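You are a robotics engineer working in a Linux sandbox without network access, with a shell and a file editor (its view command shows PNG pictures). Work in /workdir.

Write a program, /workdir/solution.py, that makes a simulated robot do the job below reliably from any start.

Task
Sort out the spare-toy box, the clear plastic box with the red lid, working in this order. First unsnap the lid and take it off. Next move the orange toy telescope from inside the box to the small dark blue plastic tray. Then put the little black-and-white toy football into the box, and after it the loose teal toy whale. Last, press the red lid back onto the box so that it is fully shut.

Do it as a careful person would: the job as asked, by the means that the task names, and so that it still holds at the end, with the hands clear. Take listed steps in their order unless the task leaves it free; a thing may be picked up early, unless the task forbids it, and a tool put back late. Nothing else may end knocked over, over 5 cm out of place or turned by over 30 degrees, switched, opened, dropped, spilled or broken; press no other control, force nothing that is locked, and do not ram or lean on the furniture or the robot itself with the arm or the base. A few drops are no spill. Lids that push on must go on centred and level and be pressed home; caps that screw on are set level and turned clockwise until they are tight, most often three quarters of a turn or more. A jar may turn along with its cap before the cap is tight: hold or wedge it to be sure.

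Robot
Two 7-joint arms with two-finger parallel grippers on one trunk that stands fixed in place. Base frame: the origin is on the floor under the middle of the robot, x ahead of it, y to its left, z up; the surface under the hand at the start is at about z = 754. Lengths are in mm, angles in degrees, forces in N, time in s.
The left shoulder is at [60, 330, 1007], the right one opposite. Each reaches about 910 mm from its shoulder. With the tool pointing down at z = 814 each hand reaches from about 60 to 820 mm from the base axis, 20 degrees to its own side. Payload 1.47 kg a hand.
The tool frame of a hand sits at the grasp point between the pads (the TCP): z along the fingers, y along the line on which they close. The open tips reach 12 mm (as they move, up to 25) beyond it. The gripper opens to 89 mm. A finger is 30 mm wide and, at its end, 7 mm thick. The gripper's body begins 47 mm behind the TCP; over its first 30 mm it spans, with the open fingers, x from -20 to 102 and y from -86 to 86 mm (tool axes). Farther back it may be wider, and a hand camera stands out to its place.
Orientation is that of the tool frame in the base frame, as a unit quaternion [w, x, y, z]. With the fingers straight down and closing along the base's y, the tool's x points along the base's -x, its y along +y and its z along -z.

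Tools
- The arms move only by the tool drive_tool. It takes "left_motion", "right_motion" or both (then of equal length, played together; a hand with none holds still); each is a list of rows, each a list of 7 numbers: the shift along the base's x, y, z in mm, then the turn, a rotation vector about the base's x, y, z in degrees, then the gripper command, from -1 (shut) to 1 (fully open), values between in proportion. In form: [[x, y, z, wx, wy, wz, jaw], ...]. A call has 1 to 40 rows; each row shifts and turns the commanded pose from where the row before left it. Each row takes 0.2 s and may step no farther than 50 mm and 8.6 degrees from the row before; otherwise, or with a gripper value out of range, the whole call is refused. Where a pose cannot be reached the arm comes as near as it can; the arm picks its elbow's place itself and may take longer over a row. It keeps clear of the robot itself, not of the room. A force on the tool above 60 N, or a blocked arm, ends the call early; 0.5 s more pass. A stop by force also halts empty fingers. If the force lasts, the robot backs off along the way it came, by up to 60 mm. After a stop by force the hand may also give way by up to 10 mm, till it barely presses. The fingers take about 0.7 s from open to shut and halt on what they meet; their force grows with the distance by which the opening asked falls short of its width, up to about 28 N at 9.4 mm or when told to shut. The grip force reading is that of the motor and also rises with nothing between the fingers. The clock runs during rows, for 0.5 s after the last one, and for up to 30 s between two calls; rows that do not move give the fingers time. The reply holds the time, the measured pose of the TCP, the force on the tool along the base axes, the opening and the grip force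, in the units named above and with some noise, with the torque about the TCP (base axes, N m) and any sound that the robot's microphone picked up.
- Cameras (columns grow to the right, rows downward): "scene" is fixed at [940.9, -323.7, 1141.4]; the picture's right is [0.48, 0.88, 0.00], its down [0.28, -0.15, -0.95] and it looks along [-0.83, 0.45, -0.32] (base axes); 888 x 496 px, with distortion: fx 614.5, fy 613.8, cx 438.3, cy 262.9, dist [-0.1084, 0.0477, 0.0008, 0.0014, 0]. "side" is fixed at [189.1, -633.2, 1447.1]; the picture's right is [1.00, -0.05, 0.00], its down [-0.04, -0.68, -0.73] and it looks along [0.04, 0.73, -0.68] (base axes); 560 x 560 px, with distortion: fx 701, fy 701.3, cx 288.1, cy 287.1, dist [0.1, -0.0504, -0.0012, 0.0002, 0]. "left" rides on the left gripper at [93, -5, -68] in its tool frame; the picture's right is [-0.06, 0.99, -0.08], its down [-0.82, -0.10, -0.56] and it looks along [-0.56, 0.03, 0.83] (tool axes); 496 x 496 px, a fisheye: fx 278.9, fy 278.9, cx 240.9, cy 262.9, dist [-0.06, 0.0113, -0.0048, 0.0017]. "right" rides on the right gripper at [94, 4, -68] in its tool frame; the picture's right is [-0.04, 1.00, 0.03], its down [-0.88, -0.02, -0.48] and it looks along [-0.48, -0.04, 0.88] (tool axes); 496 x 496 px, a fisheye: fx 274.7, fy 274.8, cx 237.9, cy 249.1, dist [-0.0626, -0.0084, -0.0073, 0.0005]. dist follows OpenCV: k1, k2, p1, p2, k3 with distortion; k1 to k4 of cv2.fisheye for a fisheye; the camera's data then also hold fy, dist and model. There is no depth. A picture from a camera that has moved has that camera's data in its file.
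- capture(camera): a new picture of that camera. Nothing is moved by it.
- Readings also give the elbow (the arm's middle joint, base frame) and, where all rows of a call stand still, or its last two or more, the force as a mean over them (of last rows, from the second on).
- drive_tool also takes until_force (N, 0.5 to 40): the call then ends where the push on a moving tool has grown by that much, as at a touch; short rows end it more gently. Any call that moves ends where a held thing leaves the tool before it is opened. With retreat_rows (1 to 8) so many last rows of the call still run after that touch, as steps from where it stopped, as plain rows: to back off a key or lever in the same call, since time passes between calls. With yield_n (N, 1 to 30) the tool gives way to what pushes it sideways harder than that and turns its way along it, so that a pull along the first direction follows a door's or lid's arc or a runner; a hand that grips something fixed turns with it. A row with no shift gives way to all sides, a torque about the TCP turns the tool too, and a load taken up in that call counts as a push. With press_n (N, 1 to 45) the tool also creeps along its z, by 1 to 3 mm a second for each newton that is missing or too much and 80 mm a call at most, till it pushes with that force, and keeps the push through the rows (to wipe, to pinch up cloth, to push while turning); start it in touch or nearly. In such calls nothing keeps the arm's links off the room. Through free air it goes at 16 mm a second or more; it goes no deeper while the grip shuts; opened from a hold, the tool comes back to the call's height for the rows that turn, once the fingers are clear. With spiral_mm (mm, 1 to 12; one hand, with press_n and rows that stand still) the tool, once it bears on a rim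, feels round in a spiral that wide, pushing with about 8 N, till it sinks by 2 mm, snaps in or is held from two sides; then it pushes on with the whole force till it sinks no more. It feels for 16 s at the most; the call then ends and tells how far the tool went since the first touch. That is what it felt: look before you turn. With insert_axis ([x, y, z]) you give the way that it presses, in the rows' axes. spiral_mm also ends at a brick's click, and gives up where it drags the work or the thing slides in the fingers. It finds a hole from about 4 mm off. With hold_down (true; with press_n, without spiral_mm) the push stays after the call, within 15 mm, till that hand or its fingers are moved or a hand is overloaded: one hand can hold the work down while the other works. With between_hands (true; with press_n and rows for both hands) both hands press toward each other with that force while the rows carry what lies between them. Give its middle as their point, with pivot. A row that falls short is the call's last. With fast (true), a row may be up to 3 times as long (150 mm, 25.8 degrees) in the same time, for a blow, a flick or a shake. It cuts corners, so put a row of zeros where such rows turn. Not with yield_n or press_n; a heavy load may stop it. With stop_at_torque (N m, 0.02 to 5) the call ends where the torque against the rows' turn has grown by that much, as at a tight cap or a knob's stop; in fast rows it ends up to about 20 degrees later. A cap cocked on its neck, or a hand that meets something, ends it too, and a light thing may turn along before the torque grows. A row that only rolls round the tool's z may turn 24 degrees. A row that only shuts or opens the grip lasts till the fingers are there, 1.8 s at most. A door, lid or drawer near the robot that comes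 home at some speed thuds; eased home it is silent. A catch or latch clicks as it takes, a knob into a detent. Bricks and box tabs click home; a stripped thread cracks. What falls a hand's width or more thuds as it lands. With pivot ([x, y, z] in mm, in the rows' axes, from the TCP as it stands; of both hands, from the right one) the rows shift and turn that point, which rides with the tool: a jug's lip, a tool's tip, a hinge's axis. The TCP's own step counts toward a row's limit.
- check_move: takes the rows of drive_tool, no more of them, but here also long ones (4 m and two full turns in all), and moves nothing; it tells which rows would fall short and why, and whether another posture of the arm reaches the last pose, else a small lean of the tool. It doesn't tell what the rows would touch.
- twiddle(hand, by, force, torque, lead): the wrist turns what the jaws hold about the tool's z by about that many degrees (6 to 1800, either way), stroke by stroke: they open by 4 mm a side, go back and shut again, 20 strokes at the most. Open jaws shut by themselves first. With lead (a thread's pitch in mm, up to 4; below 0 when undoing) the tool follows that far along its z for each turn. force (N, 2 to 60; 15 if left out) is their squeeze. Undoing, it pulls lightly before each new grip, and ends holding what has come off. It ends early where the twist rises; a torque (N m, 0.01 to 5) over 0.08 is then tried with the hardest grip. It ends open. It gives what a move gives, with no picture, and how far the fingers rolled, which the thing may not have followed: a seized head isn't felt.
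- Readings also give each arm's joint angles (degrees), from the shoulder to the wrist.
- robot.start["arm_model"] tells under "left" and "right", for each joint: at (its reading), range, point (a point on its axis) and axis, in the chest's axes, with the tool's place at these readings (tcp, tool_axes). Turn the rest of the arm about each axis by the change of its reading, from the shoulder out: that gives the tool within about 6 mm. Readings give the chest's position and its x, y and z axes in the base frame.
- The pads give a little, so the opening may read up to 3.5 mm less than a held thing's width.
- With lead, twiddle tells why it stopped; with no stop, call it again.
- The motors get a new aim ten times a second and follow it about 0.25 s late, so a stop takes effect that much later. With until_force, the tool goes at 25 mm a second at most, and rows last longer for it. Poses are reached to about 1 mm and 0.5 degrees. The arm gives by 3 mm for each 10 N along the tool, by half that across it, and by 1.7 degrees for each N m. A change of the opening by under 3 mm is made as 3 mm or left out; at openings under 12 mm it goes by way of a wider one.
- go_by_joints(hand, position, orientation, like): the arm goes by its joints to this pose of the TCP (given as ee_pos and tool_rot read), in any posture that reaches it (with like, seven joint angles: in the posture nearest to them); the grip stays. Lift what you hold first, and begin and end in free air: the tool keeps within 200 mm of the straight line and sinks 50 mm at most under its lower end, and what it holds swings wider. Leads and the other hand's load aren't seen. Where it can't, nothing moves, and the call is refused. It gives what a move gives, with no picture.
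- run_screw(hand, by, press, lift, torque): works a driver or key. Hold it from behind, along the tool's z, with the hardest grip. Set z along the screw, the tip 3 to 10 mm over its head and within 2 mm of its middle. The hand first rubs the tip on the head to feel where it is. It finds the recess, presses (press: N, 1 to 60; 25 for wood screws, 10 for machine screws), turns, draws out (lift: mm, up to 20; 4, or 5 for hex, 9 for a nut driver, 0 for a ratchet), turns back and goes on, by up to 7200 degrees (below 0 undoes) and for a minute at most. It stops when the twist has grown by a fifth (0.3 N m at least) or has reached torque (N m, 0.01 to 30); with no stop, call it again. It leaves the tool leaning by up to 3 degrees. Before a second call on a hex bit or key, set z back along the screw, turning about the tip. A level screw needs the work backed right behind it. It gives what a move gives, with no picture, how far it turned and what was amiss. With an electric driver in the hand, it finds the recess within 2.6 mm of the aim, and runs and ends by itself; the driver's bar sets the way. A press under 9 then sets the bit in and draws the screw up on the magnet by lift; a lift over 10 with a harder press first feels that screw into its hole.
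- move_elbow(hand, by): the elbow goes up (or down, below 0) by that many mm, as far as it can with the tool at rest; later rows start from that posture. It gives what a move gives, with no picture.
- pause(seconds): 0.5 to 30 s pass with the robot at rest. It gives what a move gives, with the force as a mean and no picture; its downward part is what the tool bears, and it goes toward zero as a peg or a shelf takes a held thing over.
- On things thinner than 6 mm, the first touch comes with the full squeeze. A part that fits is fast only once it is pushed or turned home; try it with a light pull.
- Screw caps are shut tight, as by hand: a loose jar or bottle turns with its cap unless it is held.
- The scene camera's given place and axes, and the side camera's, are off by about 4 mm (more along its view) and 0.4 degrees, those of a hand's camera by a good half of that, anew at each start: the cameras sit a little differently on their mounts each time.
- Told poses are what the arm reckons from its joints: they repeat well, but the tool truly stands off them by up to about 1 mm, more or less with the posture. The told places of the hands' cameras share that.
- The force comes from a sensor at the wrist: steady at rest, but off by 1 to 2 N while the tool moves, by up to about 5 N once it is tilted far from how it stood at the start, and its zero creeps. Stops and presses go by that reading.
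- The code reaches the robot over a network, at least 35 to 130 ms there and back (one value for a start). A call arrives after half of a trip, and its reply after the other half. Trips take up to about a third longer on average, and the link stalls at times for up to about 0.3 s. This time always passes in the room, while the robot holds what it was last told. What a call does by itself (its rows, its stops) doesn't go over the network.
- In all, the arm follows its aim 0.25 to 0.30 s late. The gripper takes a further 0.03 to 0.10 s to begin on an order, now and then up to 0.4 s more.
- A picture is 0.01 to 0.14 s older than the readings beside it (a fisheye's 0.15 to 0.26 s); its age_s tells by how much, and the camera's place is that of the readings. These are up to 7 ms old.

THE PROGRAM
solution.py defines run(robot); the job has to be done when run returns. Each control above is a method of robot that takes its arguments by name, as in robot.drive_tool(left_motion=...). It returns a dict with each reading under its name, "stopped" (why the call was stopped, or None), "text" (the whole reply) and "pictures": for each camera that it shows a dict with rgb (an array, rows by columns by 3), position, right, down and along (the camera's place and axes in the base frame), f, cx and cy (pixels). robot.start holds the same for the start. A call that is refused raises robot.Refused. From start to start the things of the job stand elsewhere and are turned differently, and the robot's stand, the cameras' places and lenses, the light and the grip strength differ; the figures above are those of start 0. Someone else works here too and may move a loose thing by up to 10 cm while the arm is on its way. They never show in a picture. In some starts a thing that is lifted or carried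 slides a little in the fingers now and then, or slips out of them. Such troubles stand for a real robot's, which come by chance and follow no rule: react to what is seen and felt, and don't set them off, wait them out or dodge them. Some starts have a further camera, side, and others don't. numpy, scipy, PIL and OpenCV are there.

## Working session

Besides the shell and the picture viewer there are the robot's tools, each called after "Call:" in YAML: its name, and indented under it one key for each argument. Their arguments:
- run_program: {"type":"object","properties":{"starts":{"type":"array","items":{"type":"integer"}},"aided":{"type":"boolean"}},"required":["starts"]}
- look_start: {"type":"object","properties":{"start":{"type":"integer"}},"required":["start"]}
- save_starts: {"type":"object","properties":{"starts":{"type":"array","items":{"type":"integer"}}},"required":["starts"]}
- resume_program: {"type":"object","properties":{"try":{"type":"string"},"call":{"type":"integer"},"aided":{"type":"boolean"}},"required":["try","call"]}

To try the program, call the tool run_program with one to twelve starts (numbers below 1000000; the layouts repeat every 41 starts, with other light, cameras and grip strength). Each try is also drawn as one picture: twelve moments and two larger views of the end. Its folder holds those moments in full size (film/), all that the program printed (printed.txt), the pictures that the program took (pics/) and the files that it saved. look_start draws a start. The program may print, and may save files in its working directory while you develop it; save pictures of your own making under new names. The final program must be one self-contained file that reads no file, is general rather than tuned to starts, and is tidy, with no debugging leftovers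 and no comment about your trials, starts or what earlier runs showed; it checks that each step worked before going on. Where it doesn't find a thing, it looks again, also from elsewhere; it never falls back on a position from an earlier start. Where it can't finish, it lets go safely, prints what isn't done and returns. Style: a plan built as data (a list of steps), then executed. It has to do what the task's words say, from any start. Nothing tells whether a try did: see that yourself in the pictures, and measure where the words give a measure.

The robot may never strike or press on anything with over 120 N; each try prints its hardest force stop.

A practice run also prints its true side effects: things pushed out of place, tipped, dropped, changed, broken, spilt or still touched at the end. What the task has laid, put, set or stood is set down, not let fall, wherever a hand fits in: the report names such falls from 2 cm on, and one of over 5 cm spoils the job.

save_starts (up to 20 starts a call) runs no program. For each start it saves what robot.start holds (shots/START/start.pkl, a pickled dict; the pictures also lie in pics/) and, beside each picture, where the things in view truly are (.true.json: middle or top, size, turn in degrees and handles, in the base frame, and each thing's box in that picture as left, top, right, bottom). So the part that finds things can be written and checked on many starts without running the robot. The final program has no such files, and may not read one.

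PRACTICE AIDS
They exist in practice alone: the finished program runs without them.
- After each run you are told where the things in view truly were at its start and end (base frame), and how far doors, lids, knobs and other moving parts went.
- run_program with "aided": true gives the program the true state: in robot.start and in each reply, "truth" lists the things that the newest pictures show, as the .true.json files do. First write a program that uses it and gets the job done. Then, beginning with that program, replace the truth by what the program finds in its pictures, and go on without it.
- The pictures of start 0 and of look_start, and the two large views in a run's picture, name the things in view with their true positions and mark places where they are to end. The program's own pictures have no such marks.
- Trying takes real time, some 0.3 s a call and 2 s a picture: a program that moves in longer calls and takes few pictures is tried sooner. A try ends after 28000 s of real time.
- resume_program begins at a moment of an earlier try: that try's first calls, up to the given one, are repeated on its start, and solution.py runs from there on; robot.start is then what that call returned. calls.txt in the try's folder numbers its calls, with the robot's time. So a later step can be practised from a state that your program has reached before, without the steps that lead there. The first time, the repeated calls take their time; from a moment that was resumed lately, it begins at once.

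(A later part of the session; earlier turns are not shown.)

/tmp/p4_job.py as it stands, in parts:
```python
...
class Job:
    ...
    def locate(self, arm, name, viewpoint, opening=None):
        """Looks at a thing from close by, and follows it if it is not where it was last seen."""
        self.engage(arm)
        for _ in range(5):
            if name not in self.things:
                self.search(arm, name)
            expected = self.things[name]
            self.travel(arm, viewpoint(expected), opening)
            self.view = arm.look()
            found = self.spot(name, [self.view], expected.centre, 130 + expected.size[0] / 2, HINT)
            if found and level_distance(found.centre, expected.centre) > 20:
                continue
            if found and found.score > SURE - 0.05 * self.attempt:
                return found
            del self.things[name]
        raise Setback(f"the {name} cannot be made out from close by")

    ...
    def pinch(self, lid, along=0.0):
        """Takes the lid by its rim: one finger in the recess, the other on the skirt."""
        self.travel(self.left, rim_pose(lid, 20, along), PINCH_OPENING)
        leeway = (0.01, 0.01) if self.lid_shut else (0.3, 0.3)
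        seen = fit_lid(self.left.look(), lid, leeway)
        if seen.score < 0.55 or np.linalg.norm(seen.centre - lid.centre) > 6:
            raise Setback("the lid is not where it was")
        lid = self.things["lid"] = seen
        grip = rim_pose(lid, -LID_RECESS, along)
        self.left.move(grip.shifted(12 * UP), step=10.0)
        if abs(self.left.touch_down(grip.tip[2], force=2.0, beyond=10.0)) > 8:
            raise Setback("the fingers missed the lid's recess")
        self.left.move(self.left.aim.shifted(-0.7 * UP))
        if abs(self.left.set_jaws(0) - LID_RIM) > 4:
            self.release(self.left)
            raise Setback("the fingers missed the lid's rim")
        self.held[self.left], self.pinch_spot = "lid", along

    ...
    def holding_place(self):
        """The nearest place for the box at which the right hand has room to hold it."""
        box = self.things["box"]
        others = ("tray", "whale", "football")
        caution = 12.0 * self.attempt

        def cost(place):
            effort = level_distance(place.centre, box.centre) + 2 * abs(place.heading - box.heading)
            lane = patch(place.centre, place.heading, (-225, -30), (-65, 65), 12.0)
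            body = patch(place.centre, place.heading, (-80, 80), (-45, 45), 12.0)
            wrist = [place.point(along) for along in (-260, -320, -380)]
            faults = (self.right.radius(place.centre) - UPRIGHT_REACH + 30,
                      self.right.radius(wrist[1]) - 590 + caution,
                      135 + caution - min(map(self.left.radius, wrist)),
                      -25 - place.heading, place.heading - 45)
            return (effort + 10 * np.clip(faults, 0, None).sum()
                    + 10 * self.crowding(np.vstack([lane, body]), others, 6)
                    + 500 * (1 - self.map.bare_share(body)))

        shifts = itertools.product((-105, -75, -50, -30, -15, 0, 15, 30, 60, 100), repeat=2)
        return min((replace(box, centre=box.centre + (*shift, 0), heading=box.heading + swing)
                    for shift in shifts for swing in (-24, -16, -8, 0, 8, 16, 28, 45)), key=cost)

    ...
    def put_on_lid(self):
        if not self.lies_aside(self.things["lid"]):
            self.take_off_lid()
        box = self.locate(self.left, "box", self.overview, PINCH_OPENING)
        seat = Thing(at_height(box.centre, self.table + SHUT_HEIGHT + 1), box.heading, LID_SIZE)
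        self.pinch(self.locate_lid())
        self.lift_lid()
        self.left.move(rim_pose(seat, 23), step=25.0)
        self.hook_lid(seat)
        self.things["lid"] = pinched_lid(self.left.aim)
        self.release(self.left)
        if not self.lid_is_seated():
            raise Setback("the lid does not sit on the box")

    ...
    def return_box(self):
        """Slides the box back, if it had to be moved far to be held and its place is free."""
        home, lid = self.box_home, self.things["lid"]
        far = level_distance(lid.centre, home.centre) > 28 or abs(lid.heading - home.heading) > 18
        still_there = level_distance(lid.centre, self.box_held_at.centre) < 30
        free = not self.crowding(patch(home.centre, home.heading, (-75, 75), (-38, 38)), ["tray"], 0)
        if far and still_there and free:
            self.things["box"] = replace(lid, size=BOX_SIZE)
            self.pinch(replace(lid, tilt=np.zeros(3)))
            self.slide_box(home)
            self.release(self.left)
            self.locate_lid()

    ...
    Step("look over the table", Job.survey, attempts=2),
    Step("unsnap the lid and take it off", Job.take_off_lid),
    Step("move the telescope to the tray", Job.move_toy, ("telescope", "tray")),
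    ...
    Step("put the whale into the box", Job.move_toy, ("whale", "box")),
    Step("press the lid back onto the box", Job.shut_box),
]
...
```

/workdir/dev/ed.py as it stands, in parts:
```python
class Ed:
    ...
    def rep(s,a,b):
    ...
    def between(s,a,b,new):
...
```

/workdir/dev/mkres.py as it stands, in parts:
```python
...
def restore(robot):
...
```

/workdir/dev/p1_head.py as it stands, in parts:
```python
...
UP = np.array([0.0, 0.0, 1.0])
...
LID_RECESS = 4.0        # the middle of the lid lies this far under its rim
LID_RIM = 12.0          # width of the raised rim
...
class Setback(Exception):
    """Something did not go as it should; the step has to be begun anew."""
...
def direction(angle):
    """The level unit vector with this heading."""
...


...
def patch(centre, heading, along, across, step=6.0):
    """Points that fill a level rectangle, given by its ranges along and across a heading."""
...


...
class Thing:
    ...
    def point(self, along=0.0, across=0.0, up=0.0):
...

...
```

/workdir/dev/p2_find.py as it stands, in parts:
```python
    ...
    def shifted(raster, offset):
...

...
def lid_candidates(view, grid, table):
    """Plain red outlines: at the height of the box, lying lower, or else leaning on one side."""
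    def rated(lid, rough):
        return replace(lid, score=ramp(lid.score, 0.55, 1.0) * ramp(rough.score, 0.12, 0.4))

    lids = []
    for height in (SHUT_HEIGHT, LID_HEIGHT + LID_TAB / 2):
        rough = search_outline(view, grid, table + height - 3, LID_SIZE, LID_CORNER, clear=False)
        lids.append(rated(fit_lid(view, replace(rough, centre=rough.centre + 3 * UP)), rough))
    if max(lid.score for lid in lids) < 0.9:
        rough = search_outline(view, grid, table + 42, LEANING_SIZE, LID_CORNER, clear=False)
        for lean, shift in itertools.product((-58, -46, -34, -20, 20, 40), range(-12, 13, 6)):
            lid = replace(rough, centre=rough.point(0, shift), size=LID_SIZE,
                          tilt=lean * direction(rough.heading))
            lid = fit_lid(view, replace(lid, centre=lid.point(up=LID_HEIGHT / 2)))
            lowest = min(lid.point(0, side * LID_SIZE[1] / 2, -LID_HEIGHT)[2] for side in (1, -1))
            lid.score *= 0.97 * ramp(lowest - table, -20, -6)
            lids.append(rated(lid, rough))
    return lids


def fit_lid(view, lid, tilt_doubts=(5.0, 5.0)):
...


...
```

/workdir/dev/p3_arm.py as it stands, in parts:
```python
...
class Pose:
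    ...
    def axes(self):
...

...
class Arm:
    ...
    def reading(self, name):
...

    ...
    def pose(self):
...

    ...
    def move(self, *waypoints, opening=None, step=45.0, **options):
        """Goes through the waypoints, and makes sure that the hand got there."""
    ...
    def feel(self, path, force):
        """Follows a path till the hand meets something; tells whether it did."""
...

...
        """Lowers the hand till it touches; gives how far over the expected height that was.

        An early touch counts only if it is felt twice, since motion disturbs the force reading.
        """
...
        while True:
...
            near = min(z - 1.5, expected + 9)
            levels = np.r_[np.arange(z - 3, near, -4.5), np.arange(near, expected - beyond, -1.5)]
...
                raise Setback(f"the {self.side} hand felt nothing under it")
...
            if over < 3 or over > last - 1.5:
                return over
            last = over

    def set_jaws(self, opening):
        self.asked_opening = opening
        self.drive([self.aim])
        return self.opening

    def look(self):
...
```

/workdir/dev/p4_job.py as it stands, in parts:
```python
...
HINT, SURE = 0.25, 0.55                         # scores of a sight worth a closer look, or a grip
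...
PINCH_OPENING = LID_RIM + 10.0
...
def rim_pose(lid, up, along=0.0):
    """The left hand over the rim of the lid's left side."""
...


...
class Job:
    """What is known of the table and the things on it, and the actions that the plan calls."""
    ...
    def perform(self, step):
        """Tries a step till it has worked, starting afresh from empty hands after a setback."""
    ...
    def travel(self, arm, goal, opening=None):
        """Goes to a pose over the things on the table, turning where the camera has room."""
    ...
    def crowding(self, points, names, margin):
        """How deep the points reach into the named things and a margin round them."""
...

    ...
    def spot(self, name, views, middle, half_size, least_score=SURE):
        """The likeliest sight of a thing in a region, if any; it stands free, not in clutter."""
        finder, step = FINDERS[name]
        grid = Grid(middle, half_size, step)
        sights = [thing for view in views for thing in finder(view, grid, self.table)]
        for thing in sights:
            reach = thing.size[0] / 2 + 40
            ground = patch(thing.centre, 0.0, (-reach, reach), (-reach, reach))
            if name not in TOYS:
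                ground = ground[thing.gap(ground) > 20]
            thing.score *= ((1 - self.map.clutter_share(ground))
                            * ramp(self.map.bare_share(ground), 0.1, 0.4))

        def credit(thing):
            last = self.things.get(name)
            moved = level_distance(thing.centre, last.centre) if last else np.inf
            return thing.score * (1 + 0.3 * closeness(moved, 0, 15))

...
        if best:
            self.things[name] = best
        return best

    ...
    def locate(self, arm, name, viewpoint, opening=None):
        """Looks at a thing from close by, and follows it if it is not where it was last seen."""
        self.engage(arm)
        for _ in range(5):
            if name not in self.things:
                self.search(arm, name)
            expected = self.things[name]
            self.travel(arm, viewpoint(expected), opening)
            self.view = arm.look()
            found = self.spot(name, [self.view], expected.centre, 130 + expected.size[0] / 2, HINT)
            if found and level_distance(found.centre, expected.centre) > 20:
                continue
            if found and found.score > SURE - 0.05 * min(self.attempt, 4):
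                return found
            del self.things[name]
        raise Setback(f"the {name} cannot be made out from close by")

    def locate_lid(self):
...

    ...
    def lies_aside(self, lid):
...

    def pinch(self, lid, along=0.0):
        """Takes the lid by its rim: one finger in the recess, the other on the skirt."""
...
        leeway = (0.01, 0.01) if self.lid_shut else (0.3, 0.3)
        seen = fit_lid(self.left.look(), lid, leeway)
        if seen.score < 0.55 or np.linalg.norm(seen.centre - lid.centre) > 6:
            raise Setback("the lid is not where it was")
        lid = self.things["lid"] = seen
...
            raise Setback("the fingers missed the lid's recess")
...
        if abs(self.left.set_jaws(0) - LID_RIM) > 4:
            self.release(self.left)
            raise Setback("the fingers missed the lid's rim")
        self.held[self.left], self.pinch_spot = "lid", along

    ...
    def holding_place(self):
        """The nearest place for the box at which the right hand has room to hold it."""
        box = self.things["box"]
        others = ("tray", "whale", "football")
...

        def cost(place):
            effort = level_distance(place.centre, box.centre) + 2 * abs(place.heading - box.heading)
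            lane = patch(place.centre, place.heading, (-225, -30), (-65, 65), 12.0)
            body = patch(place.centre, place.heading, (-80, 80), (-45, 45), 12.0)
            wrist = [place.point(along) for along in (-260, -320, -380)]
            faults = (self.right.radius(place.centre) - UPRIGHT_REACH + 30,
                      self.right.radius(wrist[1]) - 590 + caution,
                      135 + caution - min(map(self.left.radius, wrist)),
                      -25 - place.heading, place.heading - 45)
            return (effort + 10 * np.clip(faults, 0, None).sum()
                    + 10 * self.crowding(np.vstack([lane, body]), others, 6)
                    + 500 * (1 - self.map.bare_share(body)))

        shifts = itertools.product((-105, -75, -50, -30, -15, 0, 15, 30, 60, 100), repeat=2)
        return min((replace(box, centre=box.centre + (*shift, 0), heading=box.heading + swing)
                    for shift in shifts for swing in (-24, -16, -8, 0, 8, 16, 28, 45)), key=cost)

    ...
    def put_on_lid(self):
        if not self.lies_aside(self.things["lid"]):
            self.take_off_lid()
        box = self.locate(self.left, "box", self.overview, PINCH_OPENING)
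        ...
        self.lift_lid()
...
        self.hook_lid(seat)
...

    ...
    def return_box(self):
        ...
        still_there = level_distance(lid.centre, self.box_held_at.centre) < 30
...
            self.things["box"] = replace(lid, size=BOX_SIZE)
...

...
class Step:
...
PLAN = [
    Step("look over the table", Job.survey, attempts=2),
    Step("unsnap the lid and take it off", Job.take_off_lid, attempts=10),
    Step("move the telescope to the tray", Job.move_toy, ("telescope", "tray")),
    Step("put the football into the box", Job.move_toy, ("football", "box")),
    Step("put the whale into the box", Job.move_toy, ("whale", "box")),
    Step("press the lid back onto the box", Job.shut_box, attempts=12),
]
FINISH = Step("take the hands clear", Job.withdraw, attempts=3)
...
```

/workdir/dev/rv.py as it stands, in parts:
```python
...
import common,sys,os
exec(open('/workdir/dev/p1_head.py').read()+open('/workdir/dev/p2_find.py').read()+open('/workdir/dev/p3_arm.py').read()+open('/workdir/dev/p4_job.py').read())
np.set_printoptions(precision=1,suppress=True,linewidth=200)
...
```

View /workdir/dev/a.png

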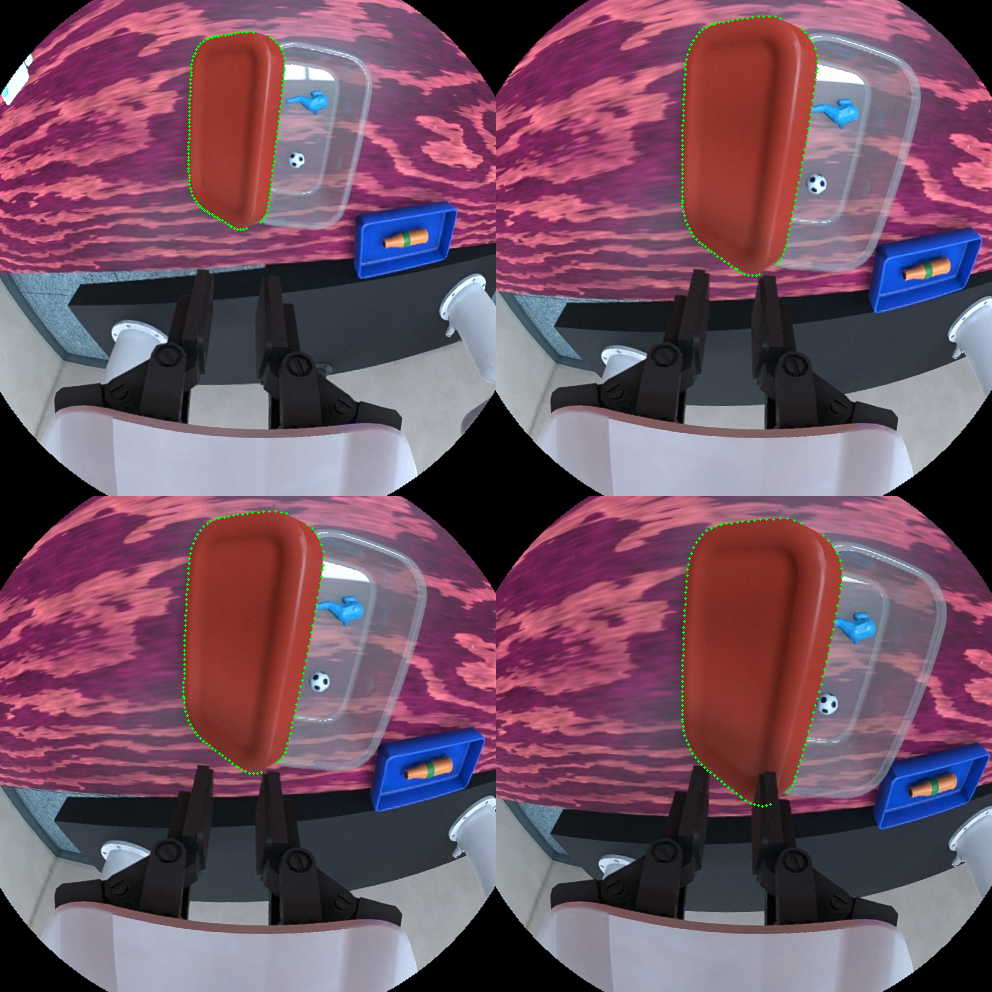

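```bash
cd /workdir/dev && python3 - <<'E'
from ed import Ed
with Ed('p2_find.py') as e:
    e.rep("(-58, -46, -34, -22, 22, 40), (-8, 0, 8))","(-58, -46, -34, -20, 20, 40), range(-12, 13, 6))")
with Ed('p3_arm.py') as e:
    e.between("    def touch_down(","    def set_jaws(",'''    def touch_down(self, expected, force=1.5, beyond=7.0, up=UP):
        """Lowers the hand till it touches; gives how far over the expected height that was.

        An early touch counts only if it is felt twice, since motion disturbs the force reading.
        """
        base, last = self.aim.shifted(-(self.aim.tip @ up) * up), np.inf
        while True:
            z = self.aim.tip @ up
            near = min(z - 1.5, expected + 9)
            levels = np.r_[np.arange(z - 3, near, -4.5), np.arange(near, expected - beyond, -1.5)]
            if not self.feel([base.shifted(level * up) for level in levels], force):
                raise Setback(f"the {self.side} hand felt nothing under it")
            over = self.pose.tip @ up - expected
            if over < 3 or over > last - 1.5:
                return over
            last = over

''')
with Ed('p4_job.py') as e:
    e.between("        self.travel(self.left, rim_pose(lid, 20, along), PINCH_OPENING)","        if abs(self.left.set_jaws(0) - LID_RIM)",'''        leaning = np.linalg.norm(lid.tilt) > 30
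        self.travel(self.left, rim_pose(lid, 20, along), PINCH_OPENING - 5 * leaning)
        leeway = (0.01, 0.01) if self.lid_shut else (0.3, 0.3)
        seen = fit_lid(self.left.look(), lid, leeway)
        if seen.score < 0.55 or np.linalg.norm(seen.centre - lid.centre) > 6:
            raise Setback("the lid is not where it was")
        lid = self.things["lid"] = seen
        if self.lies_aside(lid):    # resting on its tab, it tips toward the finger that presses it
            lid = replace(lid, centre=lid.point(0, 1), tilt=lid.tilt - 3 * direction(lid.heading))
        grip, normal = rim_pose(lid, -LID_RECESS, along), lid.axes[:, 2]
        self.left.move(grip.shifted(12 * normal), step=10.0)
        if abs(self.left.touch_down(grip.tip @ normal, force=2.0, beyond=10.0, up=normal)) > 8:
            raise Setback("the fingers missed the lid's recess")
        self.left.move(self.left.aim.shifted(-0.7 * normal))
''')
    e.rep("self.left.move(rim_pose(seat, 23), step=25.0)","self.left.move(rim_pose(seat, 23), step=35.0)")
    e.rep('Step("unsnap the lid and take it off", Job.take_off_lid)','Step("unsnap the lid and take it off", Job.take_off_lid, attempts=10)')
    e.rep('Job.shut_box)','Job.shut_box, attempts=12)')
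    e.rep('''        best = max((thing for thing in sights if thing.score > least_score), key=credit, default=None)
''','''        sights = [thing for thing in sights if thing.score > least_score]
        best = max(sights, key=credit, default=None)
''')
    e.rep('''        free = not self.crowding(patch(home.centre, home.heading, (-75, 75), (-38, 38)), ["tray"], 0)
        if far and still_there and free:''','''        footprint = patch(home.centre, home.heading, (-75, 75), (-38, 38))
        if far and still_there and not self.crowding(footprint, ["tray"], 0):''')
    e.rep("found.score > SURE - 0.05 * self.attempt:","found.score > SURE - 0.05 * min(self.attempt, 4):")
    e.rep("caution = 12.0 * self.attempt","caution = 12.0 * min(self.attempt, 4)")
E
cat > x5.py <<'E'
def run(robot):
    J=restore(robot); L=J.left; J.lid_shut=False; J.box_home=J.box_held_at=J.things['box']
    J.locate_lid()
    J.perform(PLAN[-1]); J.perform(FINISH)
E
python3 mkres.py x5.py 022_start13:25
```

```text
1391 full.py
022_start13:25 resume at call 113
```

Call:
resume_program:
  try: "022_start13"
  call: 113
  aided: true

```text
start 13: the program ran to its end; ended at 286 s after 46 calls; force stops 0; side effects: none; picture: runs/025_start13/film.png
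truly, at the start (base frame, mm): spare toy box middle [392.0, 20.0, 779.0], turned 166.0 degrees; toy telescope middle [392.0, 20.0, 762.0], turned 76.0 degrees; toy tray top [248.0, -120.0, 753.0], turned -87.0 degrees; toy football middle [363.0, -220.0, 757.0], turned 132.0 degrees; spares box top [392.0, 20.0, 752.0], turned 166.0 degrees; toy whale middle [386.0, -370.0, 756.0], turned 91.0 degrees; flask cup middle [588.0, -441.0, 980.0], turned 113.0 degrees; vacuum flask middle [588.0, -441.0, 875.0], turned 113.0 degrees; lid middle [392.0, 20.0, 808.0], turned 166.0 degrees; mug middle [480.0, -578.0, 796.0], turned 93.0 degrees; toy spade middle [661.0, -222.0, 751.0], turned 166.0 degrees; small tray middle [248.0, -120.0, 762.0], turned -87.0 degrees; top green flat box blank top lid tab middle [726.0, -389.0, 754.0], turned to -0.0 degrees (shut 0.0, open 90.0); toy dinosaur middle [679.0, -230.0, 754.0], turned 96.0 degrees; second-from-top green flat box blank top lid tab middle [734.0, -380.0, 751.0], turned to -0.0 degrees (shut 0.0, open 90.0); top green flat box blank top right dust flap middle [740.0, -365.0, 755.0], turned to 0.0 degrees (shut -30.0, open 110.0)
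truly, at the end (base frame, mm): spare toy box middle [391.0, 15.0, 779.0], turned 166.0 degrees; toy telescope middle [248.0, -116.0, 762.0], turned 94.0 degrees; toy tray top [248.0, -120.0, 753.0], turned -87.0 degrees; toy football middle [356.0, -3.0, 761.0], turned -156.0 degrees; spares box top [391.0, 15.0, 752.0], turned 166.0 degrees; toy whale middle [418.0, 4.0, 760.0], turned -176.0 degrees; flask cup middle [588.0, -441.0, 980.0], turned 113.0 degrees; vacuum flask middle [588.0, -441.0, 875.0], turned 113.0 degrees; mug middle [480.0, -578.0, 796.0], turned 93.0 degrees; ink-stained blank top right dust flap middle [551.0, 373.0, 750.0], turned to 0.0 degrees (shut -30.0, open 110.0); sponge middle [574.0, 499.0, 765.0]; ink-stained blank top lid tab middle [541.0, 348.0, 749.0], turned to 0.0 degrees (shut 0.0, open 90.0); ink-stained blank top lid middle [554.0, 351.0, 749.0], turned to 90.0 degrees (shut 0.0, open 100.0); ink-stained blank top left dust flap middle [568.0, 313.0, 749.0], turned to -0.0 degrees (shut -30.0, open 110.0); ink-stained blank side panel middle [599.0, 388.0, 750.0], turned to 3.0 degrees (shut 3.0, open 90.0); ink-stained blank front panel middle [610.0, 349.0, 750.0], turned to 3.0 degrees (shut 1.0, open 179.0)
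truly, parts that move: top green flat box blank top lid tab turns from 0 (shut) to 90 (open) degrees: -0 at the start, -0 to -0 on the way, -0 at the end; second-from-top green flat box blank top lid tab turns from 0 (shut) to 90 (open) degrees: -0 at the start, -0 to -0 on the way, -0 at the end; top green flat box blank top right dust flap turns from -30 (shut) to 110 (open) degrees: 0 at the start, 0 to 0 on the way, 0 at the end; ink-stained blank top lid tab turns from 0 (shut) to 90 (open) degrees: 0 at the start, 0 to 0 on the way, 0 at the end; ink-stained blank top left dust flap turns from -30 (shut) to 110 (open) degrees: -0 at the start, -0 to -0 on the way, -0 at the end; ink-stained blank top lid turns from 0 (shut) to 100 (open) degrees: 90 at the start, 90 to 90 on the way, 90 at the end; ink-stained blank top right dust flap turns from -30 (shut) to 110 (open) degrees: 0 at the start, 0 to 0 on the way, 0 at the end; ink-stained blank front panel turns from 1 (shut) to 179 (open) degrees: 3 at the start, 3 to 3 on the way, 3 at the end
```

```bash
cd /workdir/dev && ./lg 025 13 q | head -44 | cut -c1-150; python3 sm.py 025
```

```text
1 213.1 travel<locate L [350.8 81 924.4] h166 F [0.3 -0.5 0.4] w21.8 q [15 -17 24 136 8 60 20] 
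2 LOOK #0 left
 spot lid [406.5 92 793.2] h-13 tilt[-42.3 10.3] s0.93 ERR [0.5 6] 0
3 216.5 travel<locate L [358.7 102.8 872.5] h167 F [0.3 -0.2 0.4] w21.8 q [14 -14 23 143 7 50 19] 
4 LOOK #1 left
 spot lid [406 91.6 794.1] h-13.1 tilt[-42.5 10] s0.93 ERR [0 5.6] -0.1
==== press the lid back onto the box
5 219.7 travel<locate L [357.4 101.8 874.2] h167 F [0.4 -0.5 0.3] w21.8 q [14 -14 23 143 7 50 19] 
6 LOOK #2 left
 spot lid [406 91.8 794.4] h-13.1 tilt[-42.8 9.9] s0.93 ERR [0 5.8] -0.1
7 223.9 travel<pinch L [416.8 135.1 833.2] h167 F [0.2 -0.5 -0.2] w16.8 q [9 4 -3 139 54 58 -46] 
8 226.7 travel<pinch L [416 135 779.4] h167 F [0.5 -0.6 -0.1] w16.8 q [9 13 -2 139 60 53 -54] 
9 LOOK #3 left
 fit lid [407.1 91.8 796] h-12.6 tilt[-43.2 9.9] s0.90 ERR [1.1 5.8] 0.4 moved [1.1 0 1.6]
10 228.1 pinch<take_off_lid L [415.5 126.7 772.1] h167 F [0.9 -0.5 -0.1] w16.8 q [10 14 -1 138 62 52 -54] 
11 230.8 pinch<take_off_lid L [413.1 117.8 761.8] h167 F [0.3 -0.5 -0.2] w16.8 q [10 16 0 138 64 51 -56] TOUCH
12 231.5 pinch<take_off_lid L [413.4 117.8 762.1] h167 F [0.2 -0.7 -0.2] w16.8 q [10 16 0 138 64 51 -56] 
13 232.5 pinch<take_off_lid L [413.5 117.7 761.6] h167 F [0.2 -0.8 0.7] w12.1 q [10 16 0 138 64 51 -56] 
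 TRUTH lid [404 76 837] 168 1 [827, 847]
14 234.9 lift_lid<set_lid_aside L [413.1 117.9 842.4] h167 F [0 0.1 -0.4] w12.1 q [23 -2 8 138 1 45 18] 
 TRUTH lid [422 151 837] 166 1 [827, 847]
15 236.4 set_lid_aside<let_go L [431.3 191.9 842.3] h166 F [0.3 -0.7 -0.1] w12.1 q [18 -5 3 141 1 45 6] 
 TRUTH lid [422 150 766] 166 1 [756, 776]
16 241.6 set_lid_aside<let_go L [431.3 191.5 771.2] h166 F [0.2 -0.7 -0.1] w12.1 q [18 5 3 144 0 32 7] TOUCH
 TRUTH lid [422 152 762] 166 3 [748, 775]
17 242.6 release<set_lid_aside L [431.4 191.5 771.2] h166 F [0.3 -0.7 0.1] w23 q [18 5 3 144 0 32 7] 
18 244 release<set_lid_aside L [431.1 191.4 833.7] h166 F [0.1 -0.5 0.2] w23 q [17 -4 3 141 1 43 6] 
19 245 travel<locate L [372.3 162.2 854.9] h166 F [0 -0.8 0.6] w23 q [21 -15 8 148 2 47 13] 
20 LOOK #4 left
 spot lid [420.9 151.3 769.4] h-13.5 tilt[0.2 3.5] s1.00 ERR [-1.1 -0.7] 0.5
21 247.1 travel<locate L [340.8 30.1 887.4] h166 F [0.6 -0.7 0] w23 q [28 -8 19 134 2 53 31] 
22 LOOK #5 left
 spot box [389.7 19.5 808.5] h-13.8 tilt[0 0] s0.96 ERR [-1.3 0.5] 0.2
23 248.9 travel<locate L [372.7 162.9 849.1] h166 F [0 -0.9 0.2] w23 q [20 -14 8 148 3 46 12] 
24 LOOK #6 left
 spot lid [420.9 151.4 769.7] h-13.5 tilt[0.3 3.5] s0.90 ERR [-1.1 -0.6] 0.5
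25 250.8 travel<pinch L [433 193.1 832.8] h167 F [0.3 -0.6 0.2] w23 q [16 -2 3 138 2 47 5] 
26 253.2 travel<pinch L [432.3 192.9 788.6] h167 F [0.3 -0.4 0.3] w23 q [16 4 4 140 1 39 6] 
27 LOOK #7 left
 fit lid [420.6 150.6 770.3] h-13.5 tilt[0.2 3.6] s1.00 ERR [-1.4 -1.4] 0.5 moved [-0.3 -0.8 0.6]
28 254.6 pinch<put_on_lid L [431.6 194.1 775.3] h167 F [0.4 -0.6 0.2] w23 q [15 6 3 141 6 37 0] 
29 256.8 pinch<put_on_lid L [431.2 193.5 764.7] h167 F [0.4 -0.5 0.6] w22.6 q [15 7 4 141 6 35 0] TOUCH
30 257.5 pinch<put_on_lid L [431.4 193.5 764.6] h167 F [0.3 -0.2 2.1] w22.6 q [15 7 4 141 6 35 0] 
31 258.5 pinch<put_on_lid L [431 192.3 765.1] h167 F [-0.2 -0.5 2.7] w12.1 q [15 7 4 141 7 35 0] 
025_start13 44:snap
     lid .93 .93 .93 1 .90 1 e6 | fit .90 1.00 .82 | box .96 e1
```

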